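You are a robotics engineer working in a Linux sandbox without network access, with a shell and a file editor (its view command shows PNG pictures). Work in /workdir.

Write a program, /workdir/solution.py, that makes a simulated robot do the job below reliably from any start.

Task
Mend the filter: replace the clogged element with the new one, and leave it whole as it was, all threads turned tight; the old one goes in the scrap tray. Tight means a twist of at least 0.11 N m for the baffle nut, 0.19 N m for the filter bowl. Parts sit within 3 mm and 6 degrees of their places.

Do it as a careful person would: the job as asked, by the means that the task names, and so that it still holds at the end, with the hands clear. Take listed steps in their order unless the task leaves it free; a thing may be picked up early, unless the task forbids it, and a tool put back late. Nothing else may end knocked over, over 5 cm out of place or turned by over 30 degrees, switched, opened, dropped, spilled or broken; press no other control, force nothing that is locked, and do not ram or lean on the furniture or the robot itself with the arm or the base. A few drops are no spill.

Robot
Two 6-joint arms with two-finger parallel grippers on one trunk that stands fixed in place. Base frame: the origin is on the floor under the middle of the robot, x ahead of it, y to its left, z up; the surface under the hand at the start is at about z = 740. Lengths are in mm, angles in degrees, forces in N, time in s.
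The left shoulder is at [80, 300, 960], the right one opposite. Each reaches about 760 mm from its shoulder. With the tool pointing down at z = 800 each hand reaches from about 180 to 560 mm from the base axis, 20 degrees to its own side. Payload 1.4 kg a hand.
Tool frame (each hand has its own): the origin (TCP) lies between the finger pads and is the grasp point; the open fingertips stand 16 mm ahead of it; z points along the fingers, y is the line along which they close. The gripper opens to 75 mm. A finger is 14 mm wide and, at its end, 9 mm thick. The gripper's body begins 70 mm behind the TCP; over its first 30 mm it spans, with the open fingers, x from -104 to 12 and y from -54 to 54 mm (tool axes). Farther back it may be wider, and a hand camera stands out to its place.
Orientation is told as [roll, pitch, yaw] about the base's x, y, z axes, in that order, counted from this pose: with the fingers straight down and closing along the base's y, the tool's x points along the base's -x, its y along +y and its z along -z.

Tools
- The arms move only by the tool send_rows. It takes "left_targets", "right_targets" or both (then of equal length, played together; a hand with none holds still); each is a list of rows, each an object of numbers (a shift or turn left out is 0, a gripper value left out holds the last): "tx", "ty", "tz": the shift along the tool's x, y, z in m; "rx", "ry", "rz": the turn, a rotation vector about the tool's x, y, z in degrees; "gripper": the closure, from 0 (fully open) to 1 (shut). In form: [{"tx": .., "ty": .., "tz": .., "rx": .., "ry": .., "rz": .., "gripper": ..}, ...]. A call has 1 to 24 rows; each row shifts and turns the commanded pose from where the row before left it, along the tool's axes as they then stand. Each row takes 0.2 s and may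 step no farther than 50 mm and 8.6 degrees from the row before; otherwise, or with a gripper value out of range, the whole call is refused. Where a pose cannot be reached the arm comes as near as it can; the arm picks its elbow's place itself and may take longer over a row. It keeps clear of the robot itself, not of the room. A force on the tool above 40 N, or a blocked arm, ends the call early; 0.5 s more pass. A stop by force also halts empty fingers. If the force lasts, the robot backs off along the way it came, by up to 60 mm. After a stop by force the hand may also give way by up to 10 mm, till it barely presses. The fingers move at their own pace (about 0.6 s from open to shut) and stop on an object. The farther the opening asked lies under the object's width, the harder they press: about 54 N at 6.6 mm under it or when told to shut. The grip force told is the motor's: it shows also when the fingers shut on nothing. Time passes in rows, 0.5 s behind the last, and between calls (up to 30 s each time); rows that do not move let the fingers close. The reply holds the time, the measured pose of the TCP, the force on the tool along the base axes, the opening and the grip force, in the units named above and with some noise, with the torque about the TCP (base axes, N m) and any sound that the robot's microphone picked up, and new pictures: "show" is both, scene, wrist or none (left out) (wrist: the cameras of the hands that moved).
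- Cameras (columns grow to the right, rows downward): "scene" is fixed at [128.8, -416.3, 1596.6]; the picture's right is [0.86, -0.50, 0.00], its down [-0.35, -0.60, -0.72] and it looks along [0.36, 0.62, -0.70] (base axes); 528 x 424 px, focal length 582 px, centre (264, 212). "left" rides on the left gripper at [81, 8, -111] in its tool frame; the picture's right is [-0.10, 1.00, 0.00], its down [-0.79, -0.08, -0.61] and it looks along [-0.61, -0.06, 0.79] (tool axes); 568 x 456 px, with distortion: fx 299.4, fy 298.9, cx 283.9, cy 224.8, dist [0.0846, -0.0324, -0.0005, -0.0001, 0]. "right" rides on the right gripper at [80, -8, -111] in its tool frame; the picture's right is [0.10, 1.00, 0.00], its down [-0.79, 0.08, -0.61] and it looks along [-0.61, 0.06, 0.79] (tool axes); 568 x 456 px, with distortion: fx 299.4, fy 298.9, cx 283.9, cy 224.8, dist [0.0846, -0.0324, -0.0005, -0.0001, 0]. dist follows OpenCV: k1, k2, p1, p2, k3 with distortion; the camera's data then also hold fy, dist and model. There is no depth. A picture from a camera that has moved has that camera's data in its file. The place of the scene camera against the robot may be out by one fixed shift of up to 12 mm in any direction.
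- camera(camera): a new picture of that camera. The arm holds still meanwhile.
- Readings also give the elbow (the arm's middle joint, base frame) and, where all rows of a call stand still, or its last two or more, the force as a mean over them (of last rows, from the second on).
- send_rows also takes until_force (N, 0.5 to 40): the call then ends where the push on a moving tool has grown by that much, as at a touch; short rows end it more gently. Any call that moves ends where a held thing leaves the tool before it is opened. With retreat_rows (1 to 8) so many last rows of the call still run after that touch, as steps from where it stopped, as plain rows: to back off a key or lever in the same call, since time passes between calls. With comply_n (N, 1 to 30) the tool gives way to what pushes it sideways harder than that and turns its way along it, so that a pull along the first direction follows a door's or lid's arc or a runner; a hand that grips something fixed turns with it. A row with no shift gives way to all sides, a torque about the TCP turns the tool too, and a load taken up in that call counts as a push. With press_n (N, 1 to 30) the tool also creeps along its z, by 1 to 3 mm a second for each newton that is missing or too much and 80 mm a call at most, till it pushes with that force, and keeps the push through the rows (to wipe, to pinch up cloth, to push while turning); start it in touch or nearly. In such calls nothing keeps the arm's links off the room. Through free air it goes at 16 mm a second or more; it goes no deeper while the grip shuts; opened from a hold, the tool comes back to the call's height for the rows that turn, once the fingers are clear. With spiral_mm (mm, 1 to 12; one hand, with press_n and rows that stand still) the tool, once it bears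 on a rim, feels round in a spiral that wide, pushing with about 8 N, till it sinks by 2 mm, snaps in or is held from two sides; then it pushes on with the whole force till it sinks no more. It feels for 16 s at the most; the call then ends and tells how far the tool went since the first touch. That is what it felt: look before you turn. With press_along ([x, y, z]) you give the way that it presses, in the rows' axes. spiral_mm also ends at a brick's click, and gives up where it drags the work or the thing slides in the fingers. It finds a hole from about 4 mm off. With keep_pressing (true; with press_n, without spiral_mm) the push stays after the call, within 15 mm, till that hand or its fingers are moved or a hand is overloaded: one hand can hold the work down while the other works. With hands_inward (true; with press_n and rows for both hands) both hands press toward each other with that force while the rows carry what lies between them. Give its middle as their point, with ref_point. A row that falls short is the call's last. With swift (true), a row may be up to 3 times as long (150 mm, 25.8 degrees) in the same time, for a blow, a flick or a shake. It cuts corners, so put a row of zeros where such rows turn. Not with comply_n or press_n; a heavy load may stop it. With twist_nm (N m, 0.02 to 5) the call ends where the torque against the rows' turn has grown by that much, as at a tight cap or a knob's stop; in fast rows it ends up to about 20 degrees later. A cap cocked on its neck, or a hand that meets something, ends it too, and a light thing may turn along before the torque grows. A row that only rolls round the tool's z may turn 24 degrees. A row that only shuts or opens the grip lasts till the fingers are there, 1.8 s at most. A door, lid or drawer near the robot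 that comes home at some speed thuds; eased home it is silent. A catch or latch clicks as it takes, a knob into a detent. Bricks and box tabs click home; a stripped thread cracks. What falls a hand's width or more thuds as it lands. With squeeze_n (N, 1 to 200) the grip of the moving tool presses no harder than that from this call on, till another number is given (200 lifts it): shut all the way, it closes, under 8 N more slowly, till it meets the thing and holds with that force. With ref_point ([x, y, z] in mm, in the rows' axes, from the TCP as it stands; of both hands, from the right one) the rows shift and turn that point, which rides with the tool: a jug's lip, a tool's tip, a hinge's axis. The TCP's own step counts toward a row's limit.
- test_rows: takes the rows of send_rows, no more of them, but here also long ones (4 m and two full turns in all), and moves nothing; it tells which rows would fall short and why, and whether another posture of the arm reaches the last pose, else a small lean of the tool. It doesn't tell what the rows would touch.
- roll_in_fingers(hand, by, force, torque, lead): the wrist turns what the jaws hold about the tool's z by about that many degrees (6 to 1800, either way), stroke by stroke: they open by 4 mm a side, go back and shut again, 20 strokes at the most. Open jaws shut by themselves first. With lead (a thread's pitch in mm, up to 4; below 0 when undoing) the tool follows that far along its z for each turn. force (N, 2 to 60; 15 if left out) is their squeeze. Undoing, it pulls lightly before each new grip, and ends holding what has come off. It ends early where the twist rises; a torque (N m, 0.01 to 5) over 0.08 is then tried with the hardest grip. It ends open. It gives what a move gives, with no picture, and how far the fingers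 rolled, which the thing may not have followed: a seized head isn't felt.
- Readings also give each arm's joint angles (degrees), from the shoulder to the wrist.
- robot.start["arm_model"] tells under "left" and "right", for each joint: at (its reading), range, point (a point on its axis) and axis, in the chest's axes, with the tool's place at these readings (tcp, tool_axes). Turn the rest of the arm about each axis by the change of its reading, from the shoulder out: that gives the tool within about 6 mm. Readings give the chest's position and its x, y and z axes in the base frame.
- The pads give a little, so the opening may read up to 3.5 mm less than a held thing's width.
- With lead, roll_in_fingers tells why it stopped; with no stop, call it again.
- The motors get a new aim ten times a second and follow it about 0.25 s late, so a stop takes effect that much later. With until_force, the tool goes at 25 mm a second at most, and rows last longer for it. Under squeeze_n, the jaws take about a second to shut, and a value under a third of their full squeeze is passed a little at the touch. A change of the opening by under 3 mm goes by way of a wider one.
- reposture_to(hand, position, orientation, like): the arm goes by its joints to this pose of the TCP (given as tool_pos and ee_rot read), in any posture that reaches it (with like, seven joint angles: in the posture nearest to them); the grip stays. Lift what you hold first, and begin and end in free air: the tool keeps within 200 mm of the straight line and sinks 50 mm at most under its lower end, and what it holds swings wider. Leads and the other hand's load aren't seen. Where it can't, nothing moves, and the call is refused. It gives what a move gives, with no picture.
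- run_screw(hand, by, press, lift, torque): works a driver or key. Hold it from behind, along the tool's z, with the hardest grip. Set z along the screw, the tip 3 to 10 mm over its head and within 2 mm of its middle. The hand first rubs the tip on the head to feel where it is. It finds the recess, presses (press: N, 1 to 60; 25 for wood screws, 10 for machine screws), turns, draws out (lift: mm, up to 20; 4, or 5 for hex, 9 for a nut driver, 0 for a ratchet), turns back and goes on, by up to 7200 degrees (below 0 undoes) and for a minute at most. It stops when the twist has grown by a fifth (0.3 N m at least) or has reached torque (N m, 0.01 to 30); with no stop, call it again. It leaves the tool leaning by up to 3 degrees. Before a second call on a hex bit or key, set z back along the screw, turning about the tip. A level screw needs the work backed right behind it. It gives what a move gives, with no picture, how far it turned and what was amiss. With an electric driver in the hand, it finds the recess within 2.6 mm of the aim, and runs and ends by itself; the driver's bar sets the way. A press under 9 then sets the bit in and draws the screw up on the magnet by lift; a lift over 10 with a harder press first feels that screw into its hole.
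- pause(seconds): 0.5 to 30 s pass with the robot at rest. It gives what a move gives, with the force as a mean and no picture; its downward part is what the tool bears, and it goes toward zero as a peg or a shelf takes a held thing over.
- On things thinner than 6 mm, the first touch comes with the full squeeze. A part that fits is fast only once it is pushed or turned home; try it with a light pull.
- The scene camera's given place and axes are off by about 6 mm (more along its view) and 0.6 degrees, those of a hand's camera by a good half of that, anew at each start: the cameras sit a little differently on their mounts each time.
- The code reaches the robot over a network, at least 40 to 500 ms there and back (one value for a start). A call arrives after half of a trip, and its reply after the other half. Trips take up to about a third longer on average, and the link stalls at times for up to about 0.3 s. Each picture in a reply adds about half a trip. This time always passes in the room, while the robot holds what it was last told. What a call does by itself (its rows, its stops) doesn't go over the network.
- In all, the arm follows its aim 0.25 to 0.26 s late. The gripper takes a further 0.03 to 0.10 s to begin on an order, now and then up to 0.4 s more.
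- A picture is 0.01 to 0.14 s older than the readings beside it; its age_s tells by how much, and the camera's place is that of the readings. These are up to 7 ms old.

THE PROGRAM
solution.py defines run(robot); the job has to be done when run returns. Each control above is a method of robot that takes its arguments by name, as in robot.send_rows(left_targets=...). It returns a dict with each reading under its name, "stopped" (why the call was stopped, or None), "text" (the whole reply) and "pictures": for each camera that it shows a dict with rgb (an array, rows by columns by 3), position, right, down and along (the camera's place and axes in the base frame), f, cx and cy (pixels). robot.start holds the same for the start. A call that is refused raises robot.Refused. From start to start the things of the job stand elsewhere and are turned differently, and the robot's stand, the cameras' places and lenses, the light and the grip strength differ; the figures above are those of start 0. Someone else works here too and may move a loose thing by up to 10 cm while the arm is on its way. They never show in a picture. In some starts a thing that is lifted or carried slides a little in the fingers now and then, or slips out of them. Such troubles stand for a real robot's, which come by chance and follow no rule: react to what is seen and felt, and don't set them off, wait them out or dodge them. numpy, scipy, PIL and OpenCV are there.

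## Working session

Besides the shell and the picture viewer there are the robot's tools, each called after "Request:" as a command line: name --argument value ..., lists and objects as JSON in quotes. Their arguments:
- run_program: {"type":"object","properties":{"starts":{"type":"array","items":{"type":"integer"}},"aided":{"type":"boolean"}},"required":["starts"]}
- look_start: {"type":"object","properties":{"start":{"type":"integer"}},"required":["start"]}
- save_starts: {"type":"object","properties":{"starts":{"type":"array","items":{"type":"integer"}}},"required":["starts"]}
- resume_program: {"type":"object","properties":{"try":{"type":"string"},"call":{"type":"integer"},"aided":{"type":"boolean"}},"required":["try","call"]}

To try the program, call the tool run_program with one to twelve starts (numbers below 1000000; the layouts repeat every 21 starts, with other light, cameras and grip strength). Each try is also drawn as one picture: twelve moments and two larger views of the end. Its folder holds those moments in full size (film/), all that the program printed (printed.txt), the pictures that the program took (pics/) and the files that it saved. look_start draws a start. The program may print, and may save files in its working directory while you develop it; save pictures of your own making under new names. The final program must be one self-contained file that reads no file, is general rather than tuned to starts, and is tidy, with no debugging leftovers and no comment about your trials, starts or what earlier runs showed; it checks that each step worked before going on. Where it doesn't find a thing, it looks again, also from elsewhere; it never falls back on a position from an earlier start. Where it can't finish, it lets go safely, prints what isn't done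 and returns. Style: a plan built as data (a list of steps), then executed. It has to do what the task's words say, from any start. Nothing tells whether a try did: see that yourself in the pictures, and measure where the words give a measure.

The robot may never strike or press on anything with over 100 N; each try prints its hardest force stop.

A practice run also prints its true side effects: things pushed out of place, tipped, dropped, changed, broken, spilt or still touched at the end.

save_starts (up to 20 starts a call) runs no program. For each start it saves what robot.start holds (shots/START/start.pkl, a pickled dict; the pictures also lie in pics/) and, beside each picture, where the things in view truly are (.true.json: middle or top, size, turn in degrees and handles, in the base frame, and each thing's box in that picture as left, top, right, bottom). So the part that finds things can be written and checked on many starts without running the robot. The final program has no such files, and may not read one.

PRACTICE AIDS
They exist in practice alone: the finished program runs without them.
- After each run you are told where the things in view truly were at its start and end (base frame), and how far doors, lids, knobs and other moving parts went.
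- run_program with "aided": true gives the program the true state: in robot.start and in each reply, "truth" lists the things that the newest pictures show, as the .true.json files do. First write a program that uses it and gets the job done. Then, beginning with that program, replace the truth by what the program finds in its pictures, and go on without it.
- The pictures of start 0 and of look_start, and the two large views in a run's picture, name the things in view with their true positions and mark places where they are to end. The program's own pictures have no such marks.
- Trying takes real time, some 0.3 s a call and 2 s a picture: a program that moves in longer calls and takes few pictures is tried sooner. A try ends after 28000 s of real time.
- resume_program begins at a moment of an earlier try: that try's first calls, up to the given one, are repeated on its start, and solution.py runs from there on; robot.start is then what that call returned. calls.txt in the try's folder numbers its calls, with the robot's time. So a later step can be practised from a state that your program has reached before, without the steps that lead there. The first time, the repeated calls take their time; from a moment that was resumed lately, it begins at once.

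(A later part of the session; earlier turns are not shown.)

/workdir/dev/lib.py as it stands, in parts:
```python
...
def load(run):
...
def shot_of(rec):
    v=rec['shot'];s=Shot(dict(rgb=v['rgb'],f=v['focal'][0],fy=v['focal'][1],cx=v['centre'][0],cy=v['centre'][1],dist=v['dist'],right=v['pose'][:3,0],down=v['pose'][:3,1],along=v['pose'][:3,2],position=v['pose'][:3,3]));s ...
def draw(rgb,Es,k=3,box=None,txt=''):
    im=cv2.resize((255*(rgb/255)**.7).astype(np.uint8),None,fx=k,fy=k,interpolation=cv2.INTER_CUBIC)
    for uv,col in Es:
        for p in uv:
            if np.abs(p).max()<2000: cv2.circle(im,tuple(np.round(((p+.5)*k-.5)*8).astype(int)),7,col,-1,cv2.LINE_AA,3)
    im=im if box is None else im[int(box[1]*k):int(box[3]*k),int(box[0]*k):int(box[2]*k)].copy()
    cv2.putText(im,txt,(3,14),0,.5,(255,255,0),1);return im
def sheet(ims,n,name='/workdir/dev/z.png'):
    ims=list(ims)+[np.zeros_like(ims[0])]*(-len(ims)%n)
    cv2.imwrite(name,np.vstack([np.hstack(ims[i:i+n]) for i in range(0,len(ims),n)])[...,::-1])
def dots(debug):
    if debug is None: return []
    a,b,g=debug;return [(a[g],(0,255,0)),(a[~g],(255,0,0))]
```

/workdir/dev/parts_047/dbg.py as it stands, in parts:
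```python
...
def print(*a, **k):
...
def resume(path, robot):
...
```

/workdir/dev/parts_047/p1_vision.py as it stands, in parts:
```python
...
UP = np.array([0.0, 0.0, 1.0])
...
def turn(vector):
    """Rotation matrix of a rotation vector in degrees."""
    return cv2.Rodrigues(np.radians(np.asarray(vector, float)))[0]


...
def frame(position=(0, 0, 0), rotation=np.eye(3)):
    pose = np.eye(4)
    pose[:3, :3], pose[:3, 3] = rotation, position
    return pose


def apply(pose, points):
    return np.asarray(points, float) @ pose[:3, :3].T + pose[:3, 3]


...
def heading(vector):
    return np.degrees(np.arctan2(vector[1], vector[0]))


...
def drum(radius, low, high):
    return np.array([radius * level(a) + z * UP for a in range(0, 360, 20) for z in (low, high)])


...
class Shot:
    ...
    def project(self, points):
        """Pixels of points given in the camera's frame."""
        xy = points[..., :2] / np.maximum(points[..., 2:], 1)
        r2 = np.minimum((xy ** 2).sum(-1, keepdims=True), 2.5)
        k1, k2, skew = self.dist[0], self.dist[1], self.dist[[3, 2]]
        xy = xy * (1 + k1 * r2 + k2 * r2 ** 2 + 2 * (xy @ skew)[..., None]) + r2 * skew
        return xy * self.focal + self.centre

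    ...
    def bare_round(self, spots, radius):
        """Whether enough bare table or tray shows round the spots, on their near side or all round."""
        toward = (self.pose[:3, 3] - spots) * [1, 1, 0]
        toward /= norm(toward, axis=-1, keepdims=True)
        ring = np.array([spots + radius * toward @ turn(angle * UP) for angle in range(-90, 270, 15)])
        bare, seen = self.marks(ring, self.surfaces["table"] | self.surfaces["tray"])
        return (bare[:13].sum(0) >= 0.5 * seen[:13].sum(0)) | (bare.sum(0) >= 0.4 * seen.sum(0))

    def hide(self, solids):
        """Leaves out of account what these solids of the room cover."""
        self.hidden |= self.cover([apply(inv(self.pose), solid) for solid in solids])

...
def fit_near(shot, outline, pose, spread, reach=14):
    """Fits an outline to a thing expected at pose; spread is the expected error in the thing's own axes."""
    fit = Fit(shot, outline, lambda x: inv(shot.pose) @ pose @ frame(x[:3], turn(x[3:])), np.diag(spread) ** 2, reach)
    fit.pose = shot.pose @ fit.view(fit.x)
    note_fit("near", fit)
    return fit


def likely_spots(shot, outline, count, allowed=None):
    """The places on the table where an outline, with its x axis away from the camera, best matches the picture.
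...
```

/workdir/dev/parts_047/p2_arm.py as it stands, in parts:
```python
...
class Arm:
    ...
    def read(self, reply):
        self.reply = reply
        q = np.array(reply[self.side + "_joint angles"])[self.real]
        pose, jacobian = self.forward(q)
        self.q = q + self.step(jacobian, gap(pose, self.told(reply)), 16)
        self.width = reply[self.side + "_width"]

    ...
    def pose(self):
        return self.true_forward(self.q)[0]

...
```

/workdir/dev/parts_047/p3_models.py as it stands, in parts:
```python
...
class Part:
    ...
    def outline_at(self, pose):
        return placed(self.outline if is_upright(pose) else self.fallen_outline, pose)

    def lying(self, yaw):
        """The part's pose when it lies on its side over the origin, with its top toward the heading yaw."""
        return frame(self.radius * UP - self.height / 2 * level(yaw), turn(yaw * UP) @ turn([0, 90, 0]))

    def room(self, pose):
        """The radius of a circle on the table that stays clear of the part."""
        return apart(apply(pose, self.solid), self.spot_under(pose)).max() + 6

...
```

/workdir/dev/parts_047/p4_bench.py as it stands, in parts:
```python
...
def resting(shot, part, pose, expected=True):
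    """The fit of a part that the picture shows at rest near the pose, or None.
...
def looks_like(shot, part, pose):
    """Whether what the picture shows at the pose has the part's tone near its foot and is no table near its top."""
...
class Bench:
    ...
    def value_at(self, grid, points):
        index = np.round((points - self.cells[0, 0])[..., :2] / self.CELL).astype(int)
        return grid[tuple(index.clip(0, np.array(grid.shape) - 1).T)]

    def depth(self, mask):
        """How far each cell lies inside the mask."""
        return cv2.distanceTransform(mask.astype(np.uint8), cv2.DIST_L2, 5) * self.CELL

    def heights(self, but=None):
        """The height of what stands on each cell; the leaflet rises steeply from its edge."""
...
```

```bash
cd /workdir; for s in 5 6 7; do echo "## $s"; awk '/The drop \(.clogged/{f=1} f' runs/048_start$s/debug.txt | grep -v "near x" | cut -c1-150 | head -24; done; python3 - <<'E'
exec(open('/workdir/dev/lib.py').read())
for s in (5,6,7):
    d=pickle.load(open(f'/workdir/runs/048_start{s}/log.pkl','rb'))
    seen=[(i,t['centre'],t['tilt']) for i,r in enumerate(d['shots']) for t in r['truth'] or [] if t['name']=='clogged element' and 'centre' in t and t['centre'][2]<800]
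    print(s,len(d['shots']),seen[:8])
E
```

```text
## 5
The drop ('clogged element', 3) at [-44. -29.   0.] lands []
Trouble at 'scrap the clogged element': dropped on purpose.
  188 t=544.4 l p=[460.26  -7.26 908.34] lead=[0.05 0.   0.01 0.   0.02 0.02] F=[0.1, 0.6, 0.0] T=[-0.01, 0.01, -0.01] w=0.1 g=33.9  
  189 t=546.0 l p=[460.43  -7.04 908.34] lead=[ 0.03 -0.    0.    0.   -0.02 -0.03] F=[0.4, -0.8, -0.3] T=[-0.02, -0.02, -0.02] w=54.3 g=0.0  
  190 t=548.6 l p=[468.16  47.3  911.37] lead=[-0.19  1.68 -0.49 -0.52 -0.43 -0.32] F=[-0.6, -0.2, -0.5] T=[0.03, 0.04, 0.05] w=74.5 g=0.0  
  fit#38 locate x=[ 0.14 -1.31  1.7  -0.16 -0.16 -0.19] share=0.91 n=72 merit=0.89
  192 t=551.8 l p=[381.43  54.75 988.2 ] lead=[ 0.3   0.54 -0.7   0.5   0.38 -0.18] F=[-1.6, 0.6, -1.1] T=[-0.01, 0.02, 0.01] w=74.5 g=0.1  
  fit#39 locate x=[ 0.31 -1.39 -0.66 -0.4  -0.27 -0.23] share=0.99 n=109 merit=0.96
  194 t=566.5 l p=[377.88  -0.64 990.69] lead=[ 0.19  0.67 -0.35  0.26  0.35  0.48] F=[-1.1, 0.3, -0.8] T=[-0.02, -0.02, 0.01] w=74.5 g=0.1  
  fit#40 locate x=[-0.31 -0.04  0.4   0.15 -0.14 -0.11] share=1.00 n=104 merit=0.96
  196 t=582.9 l p=[361.3  147.63 988.79] lead=[ 0.14 -0.78  0.36 -0.41 -0.46 -0.16] F=[1.6, -0.4, 0.6] T=[0.03, 0.01, 0.02] w=74.5 g=0.1  
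  fit#41 locate x=[-1.62 -1.3  -0.15 -0.17  0.1  -0.18] share=1.00 n=109 merit=0.96
  198 t=599.6 l p=[263.37  75.67 989.75] lead=[ 0.41 -0.7   0.46 -0.55  0.11  0.06] F=[1.4, -1.8, 1.5] T=[0.0, 0.07, 0.0] w=74.5 g=0.1  
  fit#42 locate x=[ 1.51  0.56 -0.3  -0.02 -0.22  0.16] share=0.98 n=91 merit=0.96
  200 t=614.8 l p=[231.81 356.35 995.53] lead=[ 0.58  0.5  -1.32 -0.18 -0.26  0.29] F=[-1.8, -1.3, -2.0] T=[0.0, 0.02, 0.04] w=74.5 g=0.1  
  201 t=618.5 r p=[ 462.47 -180.56  988.27] lead=[ 0.34  1.03 -1.38  0.68  0.6   0.79] F=[-2.0, -0.3, -0.9] T=[0.02, -0.01, 0.06] w=75.1 g=0.0  
  fit#43 locate x=[1.51 3.24 0.74 0.33 0.31 0.18] share=1.00 n=111 merit=0.91
  203 t=634.0 r p=[ 235.77 -357.6  1002.72] lead=[ 0.37  0.13  0.57  0.71 -0.55 -0.12] F=[0.7, 0.2, 1.6] T=[-0.04, 0.0, -0.01] w=75.1 g=0.1  
  204 t=637.6 l p=[463.47 178.47 991.2 ] lead=[ 0.07  0.95 -0.65  0.4   0.36  0.23] F=[-1.4, 0.5, -1.6] T=[0.0, -0.01, -0.01] w=74.5 g=0.1  
  fit#44 locate x=[-1.36  1.05  0.35 -0.14  0.36  0.03] share=1.00 n=82 merit=0.96
  206 t=652.4 l p=[280.19 -93.89 991.27] lead=[-0.01  0.48  0.09  0.02  0.17 -0.08] F=[-1.2, 0.9, -0.7] T=[-0.01, 0.03, -0.03] w=74.5 g=0.0  
  fit#45 locate x=[ 2.55 -2.01 -2.26  0.4   0.04 -0.04] share=1.00 n=24 merit=0.94
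  208 t=666.0 l p=[231.99 353.06 997.12] lead=[-0.58  0.64 -1.04 -0.6  -0.77 -0.66] F=[-0.8, -0.3, -0.6] T=[0.03, 0.0, 0.01] w=74.5 g=0.0  
  209 t=671.0 r p=[282.24  92.89 990.77] lead=[ 0.31  0.32  0.24 -0.07  0.6   0.69] F=[-1.1, -1.9, -1.2] T=[0.01, 0.0, 0.06] w=75.1 g=0.1  
## 6
The drop ('clogged element', 3) at [-31.   2.   0.] lands [(array([-169.,  -32.,   13.]), 90)]
Trouble at 'scrap the clogged element': dropped on purpose.
  183 t=542.2 l p=[403.57 -35.68 905.61] lead=[-0.06 -0.01  0.05 -0.05 -0.    0.02] F=[0.4, -0.3, 0.1] T=[0.03, 0.01, 0.02] w=0.0 g=43.0  
  184 t=544.0 l p=[403.42 -35.83 905.61] lead=[-0.02  0.   -0.   -0.    0.   -0.01] F=[0.0, 0.4, -0.6] T=[0.02, 0.01, -0.01] w=54.9 g=0.1  
  185 t=546.7 l p=[396.09 -30.91 906.13] lead=[ 0.08  1.19 -0.64 -0.85  0.06 -0.09] F=[-1.2, 2.1, -0.2] T=[0.03, 0.03, 0.03] w=74.8 g=0.1  
  fit#36 locate x=[ 1.03  0.38  1.65 -0.04 -0.11  0.11] share=0.96 n=75 merit=0.91
  187 t=550.4 l p=[331.29  35.99 987.65] lead=[-0.02 -0.78 -0.69  0.13 -0.38 -0.2 ] F=[-0.4, -0.3, -1.9] T=[0.02, 0.0, 0.01] w=74.8 g=0.0  
  fit#37 locate x=[-1.7   0.22  1.55 -0.27 -0.22 -0.46] share=0.97 n=105 merit=0.90
  189 t=566.1 l p=[374.77  -0.06 988.97] lead=[-0.24  1.13 -1.42  0.56 -0.01  0.31] F=[-2.0, 2.0, -1.4] T=[-0.01, -0.04, 0.0] w=74.8 g=0.1  
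  fit#38 locate x=[-0.67 -0.38  2.03 -0.36 -0.14 -0.27] share=1.00 n=113 merit=0.94
  191 t=582.5 l p=[265.17  75.45 992.54] lead=[ 0.62 -0.58  0.93 -0.68  0.44  0.29] F=[0.6, -0.8, 1.5] T=[0.02, 0.01, -0.03] w=74.8 g=0.2  
  fit#39 locate x=[ 1.94  3.02 -1.46  0.2  -0.09  0.5 ] share=0.89 n=99 merit=0.84
  193 t=597.7 l p=[360.81 147.42 986.94] lead=[ 0.02  0.54 -0.99  0.61 -0.44  0.39] F=[-1.0, 0.5, -0.5] T=[-0.01, -0.03, -0.03] w=74.8 g=0.0  
  fit#40 locate x=[-1.83 -3.13  0.45 -0.55  0.27 -0.39] share=0.91 n=93 merit=0.87
  195 t=614.2 l p=[281.83 -89.85 990.68] lead=[ 0.42  1.3  -1.37  0.6   0.18 -0.17] F=[-2.0, 3.0, -1.8] T=[0.0, 0.01, 0.02] w=74.8 g=0.1  
  fit#41 locate x=[ 1.83  1.1  -2.21  0.41 -0.32  0.32] share=0.96 n=93 merit=0.92
  197 t=632.9 l p=[233.88 355.98 997.36] lead=[ 0.23 -0.02 -0.63  0.19 -0.29  0.26] F=[0.2, -0.3, -1.3] T=[0.03, 0.01, -0.03] w=74.8 g=0.0  
  198 t=636.7 r p=[ 463.56 -179.49  990.1 ] lead=[ 0.22  1.04 -1.05  0.68  0.4   0.15] F=[-3.0, -0.6, -1.3] T=[0.04, -0.05, 0.01] w=75.5 g=0.1  
  fit#42 locate x=[-10.52 -11.6   -0.05   0.59   0.62  -2.23] share=1.00 n=56 merit=0.94
  200 t=653.0 r p=[ 350.64 -254.2   990.35] lead=[-0.33 -0.59  0.46 -0.44 -0.02 -0.41] F=[2.5, 0.5, 1.4] T=[-0.02, 0.06, 0.04] w=75.5 g=0.0  
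  fit#43 locate x=[-2.52  4.22 -0.3   0.14 -0.35  0.39] share=1.00 n=82 merit=0.94
  202 t=666.3 r p=[ 238.15 -354.62 1002.79] lead=[-0.36 -0.5   0.91  0.64 -0.28 -0.51] F=[0.5, 1.1, 0.3] T=[0.0, -0.01, -0.01] w=75.5 g=0.1  
  203 t=670.0 l p=[463.88 179.03 990.48] lead=[ 0.2   0.53 -0.16 -0.01  0.52  0.47] F=[-2.2, 1.3, -0.9] T=[-0.01, 0.0, -0.06] w=74.8 g=0.1  
  fit#44 locate x=[ 0.72 -1.11  1.23 -0.52  0.44 -0.12] share=0.97 n=88 merit=0.93
## 7
The drop ('clogged element', 3) at [-26.  20.   0.] lands [(array([-191.,  109.,   12.]), 89)]
Trouble at 'scrap the clogged element': dropped on purpose.
  183 t=537.5 l p=[467.54  92.66 906.01] lead=[-0.02  0.   -0.   -0.    0.01  0.03] F=[0.1, -0.7, 0.8] T=[-0.02, -0.01, 0.0] w=0.1 g=38.4  
  184 t=539.3 l p=[467.47  92.58 906.01] lead=[-0.01  0.   -0.   -0.    0.   -0.01] F=[0.1, -0.4, -0.6] T=[0.0, -0.01, 0.0] w=55.1 g=0.1  
  185 t=541.9 l p=[461.43  94.03 904.77] lead=[ 0.28  0.87 -0.48 -0.82  0.02 -0.06] F=[-1.5, 0.6, 0.0] T=[0.06, 0.05, -0.02] w=75.3 g=0.0  
  fit#36 locate x=[ 0.52 -0.76  0.82 -0.2  -0.31 -0.05] share=0.93 n=81 merit=0.89
  187 t=545.6 l p=[378.69 137.65 986.38] lead=[-0.11 -0.7  -1.15  1.09  0.3  -0.46] F=[-0.1, -0.3, -1.4] T=[-0.04, -0.04, 0.02] w=75.3 g=0.0  
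  fit#37 locate x=[-0.04 -2.39 -0.92 -0.32 -0.03 -0.4 ] share=1.00 n=109 merit=0.96
  189 t=562.0 l p=[362.05 144.27 991.43] lead=[-0.11 -0.65  0.75  0.38  0.35 -0.12] F=[1.7, -1.3, 0.5] T=[-0.03, 0.0, 0.0] w=75.3 g=0.0  
  fit#38 locate x=[-0.16 -0.52  0.1  -0.08 -0.11 -0.07] share=0.99 n=108 merit=0.97
  191 t=577.4 l p=[463.23 179.33 990.1 ] lead=[ 0.01  1.   -0.98  0.56  0.23  0.05] F=[-3.7, 0.3, -2.1] T=[-0.03, -0.02, -0.01] w=75.3 g=0.1  
  fit#39 locate x=[-0.77  0.48  0.46  0.02  0.19  0.01] share=1.00 n=110 merit=0.96
  193 t=595.1 l p=[ 236.34  354.25 1002.37] lead=[-0.52 -0.1   0.58  0.54 -0.46 -0.61] F=[0.1, 0.1, 1.4] T=[0.04, 0.0, 0.06] w=75.3 g=0.1  
  194 t=600.1 r p=[281.55  91.38 990.13] lead=[ 0.26  1.19 -1.36  0.83  0.36  0.38] F=[-2.0, -3.3, -1.8] T=[0.05, 0.01, -0.02] w=75.0 g=0.0  
  fit#40 locate x=[  3.49 -12.65  -3.76  -2.07  -0.23  -2.24] share=0.99 n=108 merit=0.93
  196 t=616.5 r p=[ 363.21 -121.57  988.66] lead=[-0.15 -0.96  0.59 -0.74 -0.58 -0.55] F=[1.8, -0.2, 0.7] T=[-0.01, 0.02, -0.04] w=75.0 g=0.0  
  fit#41 locate x=[ 2.78  4.45 -0.22  0.84  0.56  0.16] share=1.00 n=84 merit=0.93
  198 t=631.6 r p=[263.06 -75.97 989.59] lead=[ 0.4  -0.61  0.34 -0.54 -0.16 -0.45] F=[1.0, 1.0, 0.5] T=[0.0, 0.03, -0.02] w=75.0 g=0.1  
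  fit#42 locate x=[ 1.3  -2.6  -0.79 -0.24 -0.17 -0.46] share=1.00 n=91 merit=0.89
  200 t=647.1 r p=[ 234.47 -355.08  996.44] lead=[-0.19  0.36 -1.07  0.71 -0.55 -0.58] F=[0.1, 0.4, -0.6] T=[-0.04, -0.01, -0.03] w=75.0 g=0.0  
  201 t=650.0 l p=[347.65 278.57 986.04] lead=[ 0.19  0.56 -1.2  -0.21  0.25  0.51] F=[-1.7, 1.2, -0.9] T=[0.0, -0.03, -0.01] w=75.3 g=0.1  
  fit#43 locate x=[-0.41  1.79  0.95 -0.09  0.06  0.21] share=0.99 n=109 merit=0.96
  203 t=662.9 l p=[ 236.55  355.44 1003.29] lead=[-0.25 -0.17  0.83  0.46 -0.5  -0.5 ] F=[1.6, -0.8, 0.5] T=[0.03, -0.02, 0.03] w=75.3 g=0.0  
  204 t=666.6 r p=[ 465.02 -179.7   990.97] lead=[ 0.27  0.85 -0.56  0.57  0.45  0.68] F=[-2.3, -1.2, -2.2] T=[0.03, 0.01, -0.01] w=75.0 g=0.1  
5 93 []
6 90 [(35, [290.0, 38.0, 753.0], 90), (36, [290.0, 38.0, 753.0], 90), (37, [290.0, 38.0, 753.0], 90), (38, [290.0, 38.0, 753.0], 90), (39, [290.0, 38.0, 753.0], 90), (40, [290.0, 38.0, 753.0], 90), (41, [290.0, 38.0, 753.0], 90), (42, [290.0, 38.0, 753.0], 90)]
7 200 [(35, [308.0, 177.0, 752.0], 89), (36, [308.0, 177.0, 752.0], 89), (37, [308.0, 177.0, 752.0], 89), (38, [308.0, 177.0, 752.0], 89), (39, [308.0, 177.0, 752.0], 89), (40, [308.0, 177.0, 752.0], 89), (41, [308.0, 177.0, 752.0], 89), (42, [308.0, 177.0, 752.0], 89)]
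```

```bash
cd /workdir; python3 - <<'E'
exec(open('/workdir/dev/lib.py').read())
ims=[]
for s,idx in ((5,range(38,50)),(6,range(37,49)),(7,range(37,49))):
    d=load(f'048_start{s}')
    for i in idx:
        r=d['shots'][i];sh=shot_of(r);T=[t for t in r['truth'] or [] if t['name']=='clogged element' and 'centre' in t]
        im=draw(r['shot']['rgb'],[],1,txt=f"{s}#{i} {r['side']}")
        if s>5:
            c={6:[290,38,753],7:[308,177,752]}[s];p=sh.project(apply(inv(sh.pose),[c]))[0]
            if np.abs(p).max()<2000: cv2.circle(im,tuple(p.astype(int)),28,(0,255,0),2)
        ims.append(cv2.resize(im,None,fx=.5,fy=.5,interpolation=cv2.INTER_AREA))
sheet(ims,6)
E
```

```text
(no output)
```

View /workdir/dev/z.png

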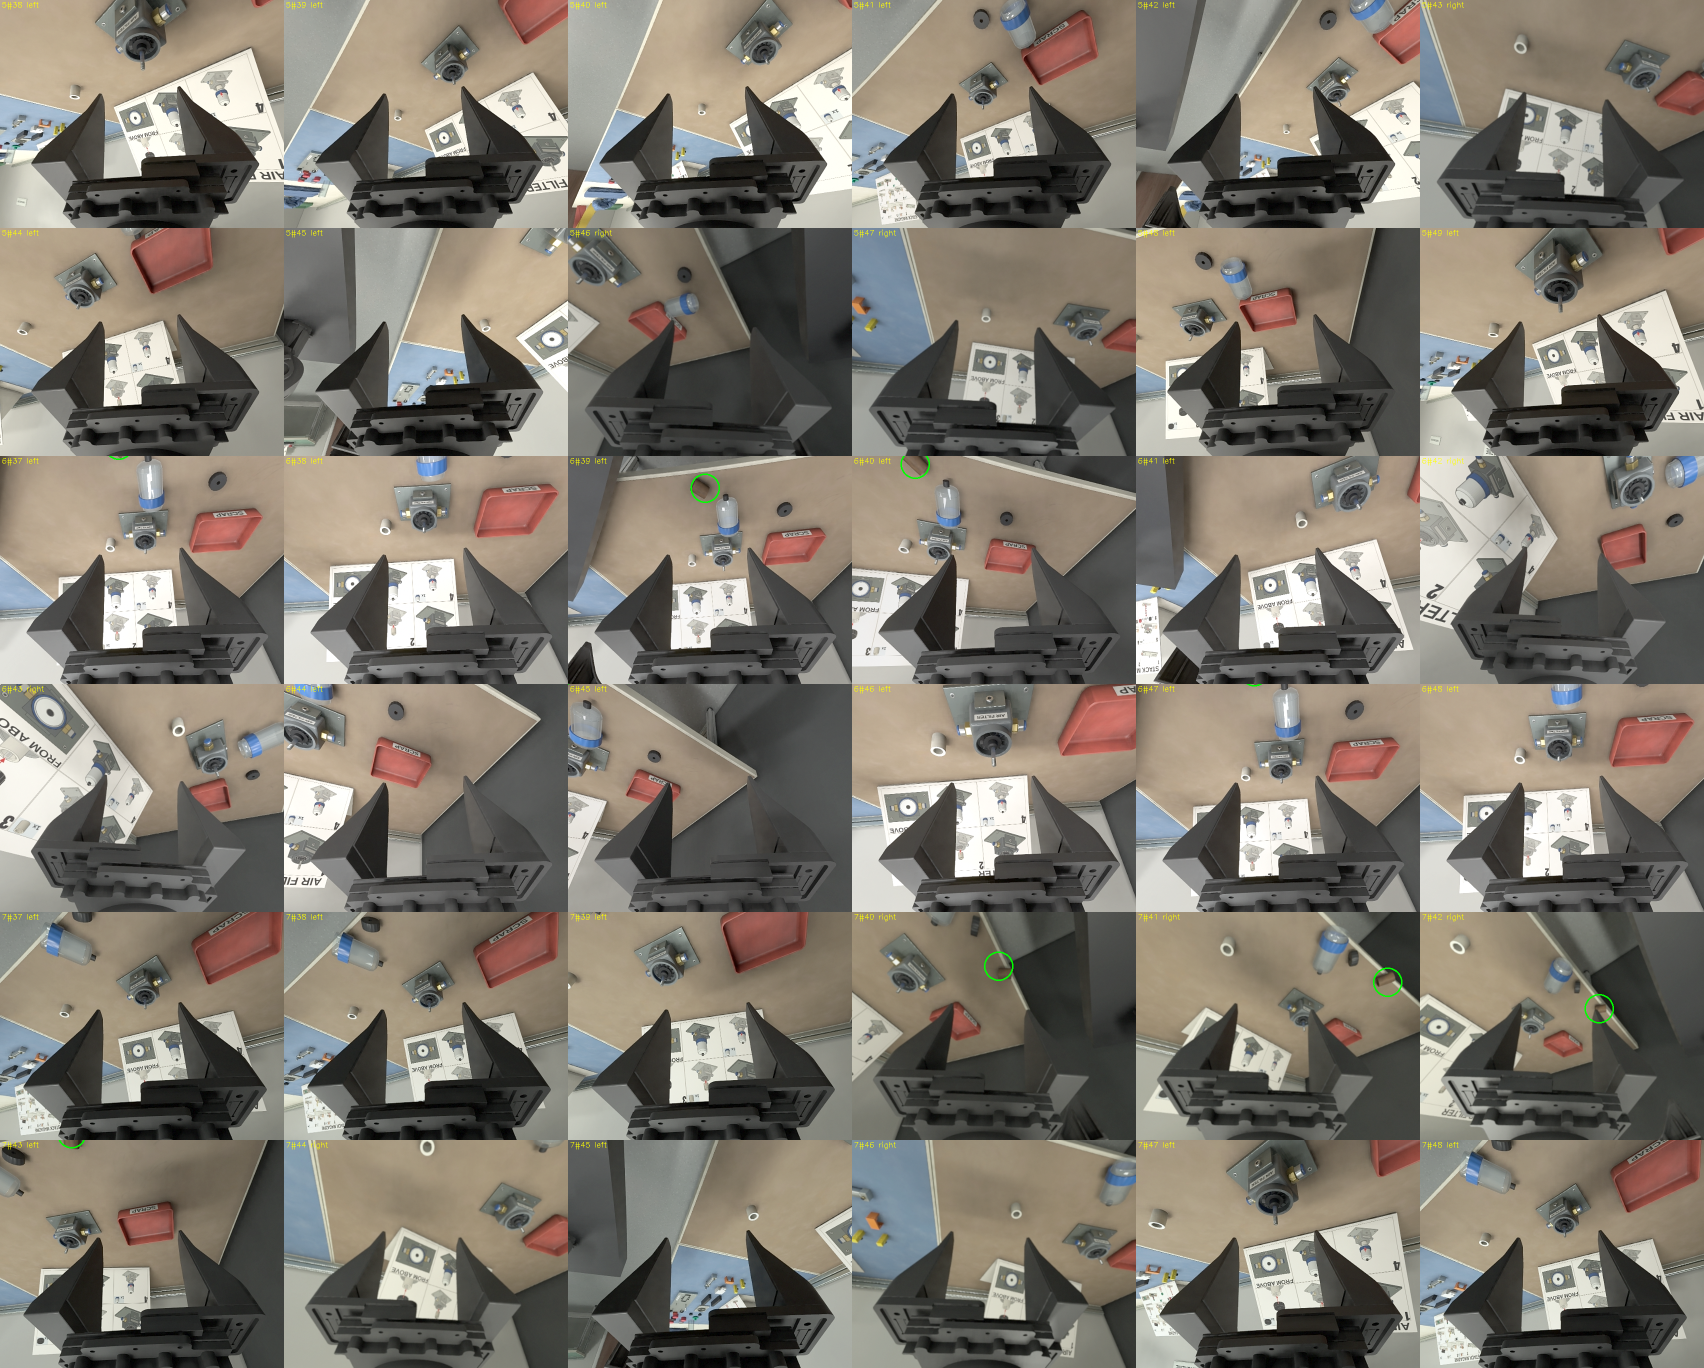

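```bash
cd /workdir; cat > dev/nf.py <<'E'
exec(open('/workdir/dev/lib.py').read())
note_fit=lambda *a:None
for s,idx,c,yaw in ((6,(39,40),[290,38,740],97),(7,(41,42),[308,177,740],None)):
    d=load(f'048_start{s}');job=resume(f'048_start{s}/cp_3_drop.pkl',None);b=job.bench
    for i in idx:
        sh=shot_of(d['shots'][i]);sh.hide([apply(b.filter,drum(32,0,160))]);part=CLOGGED;c=np.array(c,float)
        og=b.depth(b.heights(part)<40)>8
        print(s,i,'open',b.value_at(og,c),'bare',sh.bare_round(c,part.room(part.lying(0))))
        for y in range(0,180,30):
            post=part.lying(y)
            sp=likely_spots(sh,part.outline_at(post),2,lambda spots:b.value_at(og,spots)&sh.bare_round(spots,part.room(post)))
            away=frame(c,turn(heading(c-sh.pose[:3,3])*UP));pose=away@post
            f=fit_near(sh,part.outline_at(frame(rotation=pose[:3,:3])),frame(pose[:3,3]),[8,8,4,4,4,15],30)
            r=resting(sh,part,pose,False)
            print('  ',y,[x[:2].round().tolist() for x in sp],f'share {f.share:.2f} n {f.count}',f.x.round(),r and looks_like(sh,part,r.pose))
E
python3 dev/nf.py
```

```text
6 39 open True bare True
   0 [[611.0, 118.0], [466.0, 108.0]] share 0.58 n 28 [  1.   0.  -3.  -2.  -1. -18.] None
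   30 [[540.0, 68.0], [599.0, 127.0]] share 0.50 n 24 [-13.  -4.  -1.  -2.  -5.  13.] None
   60 [[281.0, 32.0], [677.0, 43.0]] share 0.67 n 24 [-11.  -5.   7.   1.  -6.   2.] None
   90 [[466.0, 108.0], [279.0, 35.0]] share 0.56 n 20 [-15.   4.  -3.   0.  -1.   7.] None
   120 [[441.0, -317.0], [515.0, 38.0]] share 0.56 n 27 [-8. -4. -3.  2. -0. 20.] None
   150 [[679.0, 62.0], [275.0, 35.0]] share 0.58 n 28 [-13.  -3.  -3.   1.   0.   2.] None
6 40 open True bare True
   0 [[416.0, 22.0], [596.0, -10.0]] share 0.65 n 13 [ -3.  10.  -2.   0.  -0. -16.] None
   30 [[418.0, 25.0], [639.0, -139.0]] share 0.79 n 11 [ -2.  27.  -4.   1.   1. -11.] None
   60 [[612.0, -15.0], [682.0, 56.0]] share 0.43 n 9 [-2.  3.  1.  0.  1. 13.] None
   90 [[477.0, 120.0], [609.0, -19.0]] share 0.77 n 17 [-2.  3. -1.  0. -0. -1.] None
   120 [[439.0, -306.0], [381.0, -361.0]] share 0.53 n 10 [-8.  7. -1.  2. -2. 19.] None
   150 [[684.0, 73.0], [399.0, -155.0]] share 0.57 n 12 [-7. 11. -1. -1.  0.  0.] None
7 41 open True bare True
   0 [[478.0, 321.0], [320.0, 57.0]] share 0.42 n 20 [ 10. -30.  -8. -11.   1.   4.] None
   30 [[477.0, 207.0], [320.0, 57.0]] share 0.38 n 18 [  0. -12.  -5.  -0.  -0.   4.] None
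   60 [[480.0, 203.0], [309.0, 160.0]] share 0.62 n 30 [  2. -12.  -3.  -0.  -1.  10.] None
   90 [[480.0, 203.0], [724.0, 107.0]] share 0.50 n 18 [  1. -16.  -4.   1.   6.  -5.] None
   120 [[486.0, 195.0], [511.0, 344.0]] share 0.44 n 21 [  3. -26.  -6.   1.  -3.   6.] None
   150 [[489.0, 338.0], [324.0, 52.0]] share 0.44 n 21 [ -0. -22.  -5.   3.  -2.  -7.] None
7 42 open True bare True
   0 [[320.0, 64.0], [579.0, 230.0]] share 0.61 n 14 [ 2.  4.  1.  1. -0. -4.] None
   30 [[472.0, 225.0], [588.0, 270.0]] share 0.45 n 14 [-1.  4. -2. -4. -1.  3.] None
   60 [[477.0, 222.0], [588.0, 270.0]] share 0.79 n 19 [ 1.  4.  2. -0. -1. 23.] None
   90 [[472.0, 225.0], [546.0, 211.0]] share 0.78 n 18 [-3.  0.  0. -0. -0. -3.] None
   120 [[546.0, 211.0], [491.0, 211.0]] share 0.46 n 16 [-8. -2. -1.  1. -3. 24.] None
   150 [[551.0, 208.0], [491.0, 211.0]] share 0.61 n 14 [ 0.  6.  1. -0.  0. 19.] None
```

```bash
cd /workdir; sed -n '/^class Fit/,/^def likely_spots/p' parts/p1_vision.py; cat > dev/nf2.py <<'E'
exec(open('/workdir/dev/lib.py').read())
note_fit=lambda *a:None
ims=[]
for s,i,c in ((6,39,[281,33,740]),(7,41,[309,165,740])):
    d=load(f'048_start{s}');sh=shot_of(d['shots'][i]);part=CLOGGED;c=np.array(c,float)
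    p=sh.project(apply(inv(sh.pose),[c+12*UP]))[0];box=(p[0]-40,p[1]-40,p[0]+40,p[1]+40)
    for y in (30,45,60,75):
        pose=frame(c,turn(heading(c-sh.pose[:3,3])*UP))@part.lying(y)
        f=fit_near(sh,part.outline_at(frame(rotation=pose[:3,:3])),frame(pose[:3,3]),[8,8,4,4,4,15],30)
        ims.append(draw(sh.rgb,dots(f.debug),5,box,f'{y} {f.share:.2f} {f.count} {f.x.round()}')[:395,:395])
sheet(ims,4)
E
python3 dev/nf2.py
```

```text
class Fit:
    """The pose of an edge model in a picture.

    outline(eye) gives the model's layers as seen from eye; view(x) gives its pose in the
    camera for the unknowns x, which are expected at zero with the given covariance.
    """

    def __init__(self, shot, outline, view, covariance, reach=0, tries=3):
        self.shot, self.outline, self.view = shot, outline, view
        self.prior = inv(covariance)
        self.x, self.information = np.zeros(len(covariance)), np.zeros_like(covariance)
        self.share, self.count, self.merit = 0.0, 0, -np.inf
        for x in self.guesses(reach, tries):
            self.refine(x)

    def linearise(self, x):
        view = self.view(x)
        edges = self.shot.visible(view, self.outline(inv(view)[:3, 3]))
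        pixels, normal = self.shot.normals(carried(view, edges))
        moved = [self.shot.project(apply(self.view(x + 0.01 * step), edges[:, 0])) for step in np.eye(len(x))]
        return edges, pixels, normal, (np.stack(moved, -1) - pixels[..., None]) / 0.01

    def guesses(self, reach, tries):
        """Starting values: zero, and the best shifts of the whole outline within reach pixels."""
        zero = np.zeros(len(self.x))
        edges, pixels, normal, motion = self.linearise(zero)
        if not reach or len(edges) < 8:
            return [zero]
        ticks = np.arange(-reach, reach + 0.1, 2.0)
        shifts = np.stack(np.meshgrid(ticks, ticks), -1).reshape(-1, 1, 2)
        contrast = self.shot.sample(pixels + shifts + 2 * normal) - self.shot.sample(pixels + shifts - 2 * normal)
        merit = rise(contrast, edges[:, 3]).clip(-15, 15).mean(1)
        motion = motion.reshape(-1, len(zero))
        guesses = [zero]
        for _ in range(tries):
            shift = shifts[merit.argmax(), 0]
            merit[norm(shifts[:, 0] - shift, axis=1) < 7] = -np.inf
            guesses.append(np.linalg.solve(motion.T @ motion / len(edges) + self.prior,
                                           motion.T @ np.tile(shift, len(edges)) / len(edges)))
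        return guesses

    def refine(self, x):
        for span in (7, 5, 3.5, 2.5, 2, 2):
            edges, pixels, normal, motion = self.linearise(x)
            if len(edges) < 8:
                return
            offset, height = self.shot.steps(pixels, normal, edges[:, 3], span)
            jacobian = np.einsum("ijk,ij->ik", motion, normal)
            step = np.zeros(len(x))
            for _ in range(3):
                miss = offset - jacobian @ step
                weight = np.clip((height - 1) / 3, 0, 1) / (1 + (3 * miss / span) ** 2) / 0.8 ** 2
                information = jacobian.T @ (jacobian * weight[:, None])
                step = np.linalg.solve(information + self.prior, jacobian.T @ (weight * offset) - self.prior @ x)
            x = x + step
        good = (np.abs(miss) < 0.9) & (height > 1.5)
        merit = (np.clip(height / 5, 0, 1) * np.exp(-miss ** 2)).mean() - 0.004 * x @ self.prior @ x
        if merit > self.merit:
            self.x, self.information, self.merit = x, information, merit
            self.share, self.count = good.mean(), good.sum()
            self.debug = pixels, pixels + normal * offset[:, None], good


def fit_near(shot, outline, pose, spread, reach=14):
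    """Fits an outline to a thing expected at pose; spread is the expected error in the thing's own axes."""
    fit = Fit(shot, outline, lambda x: inv(shot.pose) @ pose @ frame(x[:3], turn(x[3:])), np.diag(spread) ** 2, reach)
    fit.pose = shot.pose @ fit.view(fit.x)
    note_fit("near", fit)
    return fit


def likely_spots(shot, outline, count, allowed=None):
```

View /workdir/dev/z.png

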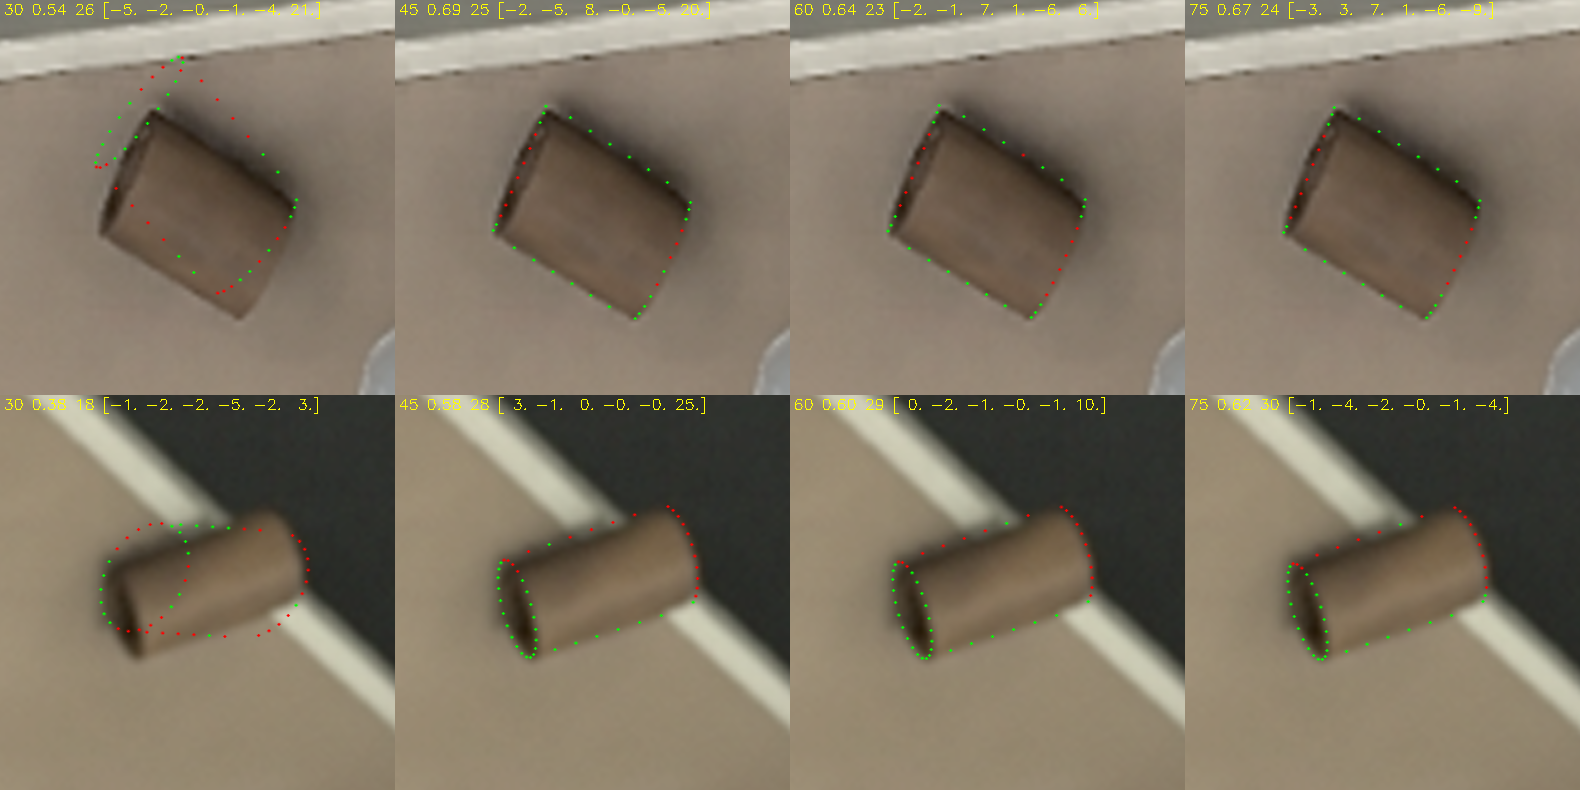

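```bash
cd /workdir && ls && ls dev parts && wc -l parts/* && cat solution.py && cat dev/final.py
```

```text
__pycache__
dev
parts
pics
runs
shots
solution.py
start0
dev:
ba.py
bias.py
bowl.py
bundle.py
common.py
cov.py
cov2.py
cov3.py
cp.py
crop.py
deep.py
drop.py
e1.py
e10.py
e11.py
e12.py
e13.py
e14.py
e15.py
e2.py
e3.py
e4.py
e5.py
e6.py
e7.py
e8.py
e9.py
ed.py
eng.py
fil.py
final.py
final_036.py
final_040.py
final_045.py
fing.py
fr.py
fr2.py
ft.py
kb.py
kb2.py
kb3.py
kin.py
lay.py
lean.py
lg.sh
lib.py
lib_old.py
ly.py
m.py
m0.png
m1.png
maps.py
maps2.py
maps3.py
mk.sh
mkdrop.sh
mont.py
near.py
nf.py
nf2.py
o1.py
o2.py
o3.py
o4.py
o5.py
o6.py
o7.py
o8.py
o9.py
parts_028
parts_029
parts_031
parts_036
parts_037
parts_040
parts_045
parts_047
parts_old
pp.py
reg.py
res.sh
setup.py
sh.py
slides.py
steps.py
summ.py
sv.py
t.py
t2.py
tl.py
tone.py
tone2.py
tq.py
tr.py
tri.py
whole.py
xlib.py
y.png
z.png
z1.png

parts:
dbg.py
p1_vision.py
p2_arm.py
p3_models.py
p4_bench.py
p5_job.py
p6_plan.py
  124 parts/dbg.py
  344 parts/p1_vision.py
  352 parts/p2_arm.py
  155 parts/p3_models.py
  194 parts/p4_bench.py
  603 parts/p5_job.py
   49 parts/p6_plan.py
 1821 total
def run(robot):
    robot.pause(seconds=1)
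"""Builds the clean solution.py from parts/ (practice hooks taken out)."""
import glob, re, ast, builtins
text = "".join(open(f).read() for f in sorted(glob.glob("/workdir/parts/p[1-6]*.py")))
lines = [l for l in text.split("\n") if not re.match(r"\s*(note(_\w+)?\(.*\)|self\.debug = .*)$", l)]
text = "\n".join(lines)
assert "note" not in text.replace("Notes", "") and "debug" not in text and "truth" not in text
tree = ast.parse(text)
open("/workdir/solution.py", "w").write(text)
names = {n.id for n in ast.walk(tree) if isinstance(n, ast.Name) and isinstance(n.ctx, ast.Load)}
attrs = {n.attr for n in ast.walk(tree) if isinstance(n, ast.Attribute) and isinstance(n.ctx, ast.Load)}
defs = {n.name for n in ast.walk(tree) if isinstance(n, (ast.FunctionDef, ast.ClassDef))}
stores = {n.id for n in ast.walk(tree) if isinstance(n, ast.Name) and isinstance(n.ctx, ast.Store)}
stores |= {n.attr for n in ast.walk(tree) if isinstance(n, ast.Attribute) and isinstance(n.ctx, ast.Store)}
imports = {a.asname or a.name for n in ast.walk(tree) if isinstance(n, (ast.Import, ast.ImportFrom)) for a in n.names}
args = {n.arg for n in ast.walk(tree) if isinstance(n, ast.arg)} | {n.name for n in ast.walk(tree) if isinstance(n, ast.ExceptHandler)}
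print("unused:", sorted((defs | stores | imports) - names - attrs - {"run", "__init__", "_"}))
print("undefined:", sorted(names - defs - stores - imports - args - set(dir(builtins))))
print("long lines:", [i + 1 for i, l in enumerate(lines) if len(l) > 120], "total", len(lines))
```

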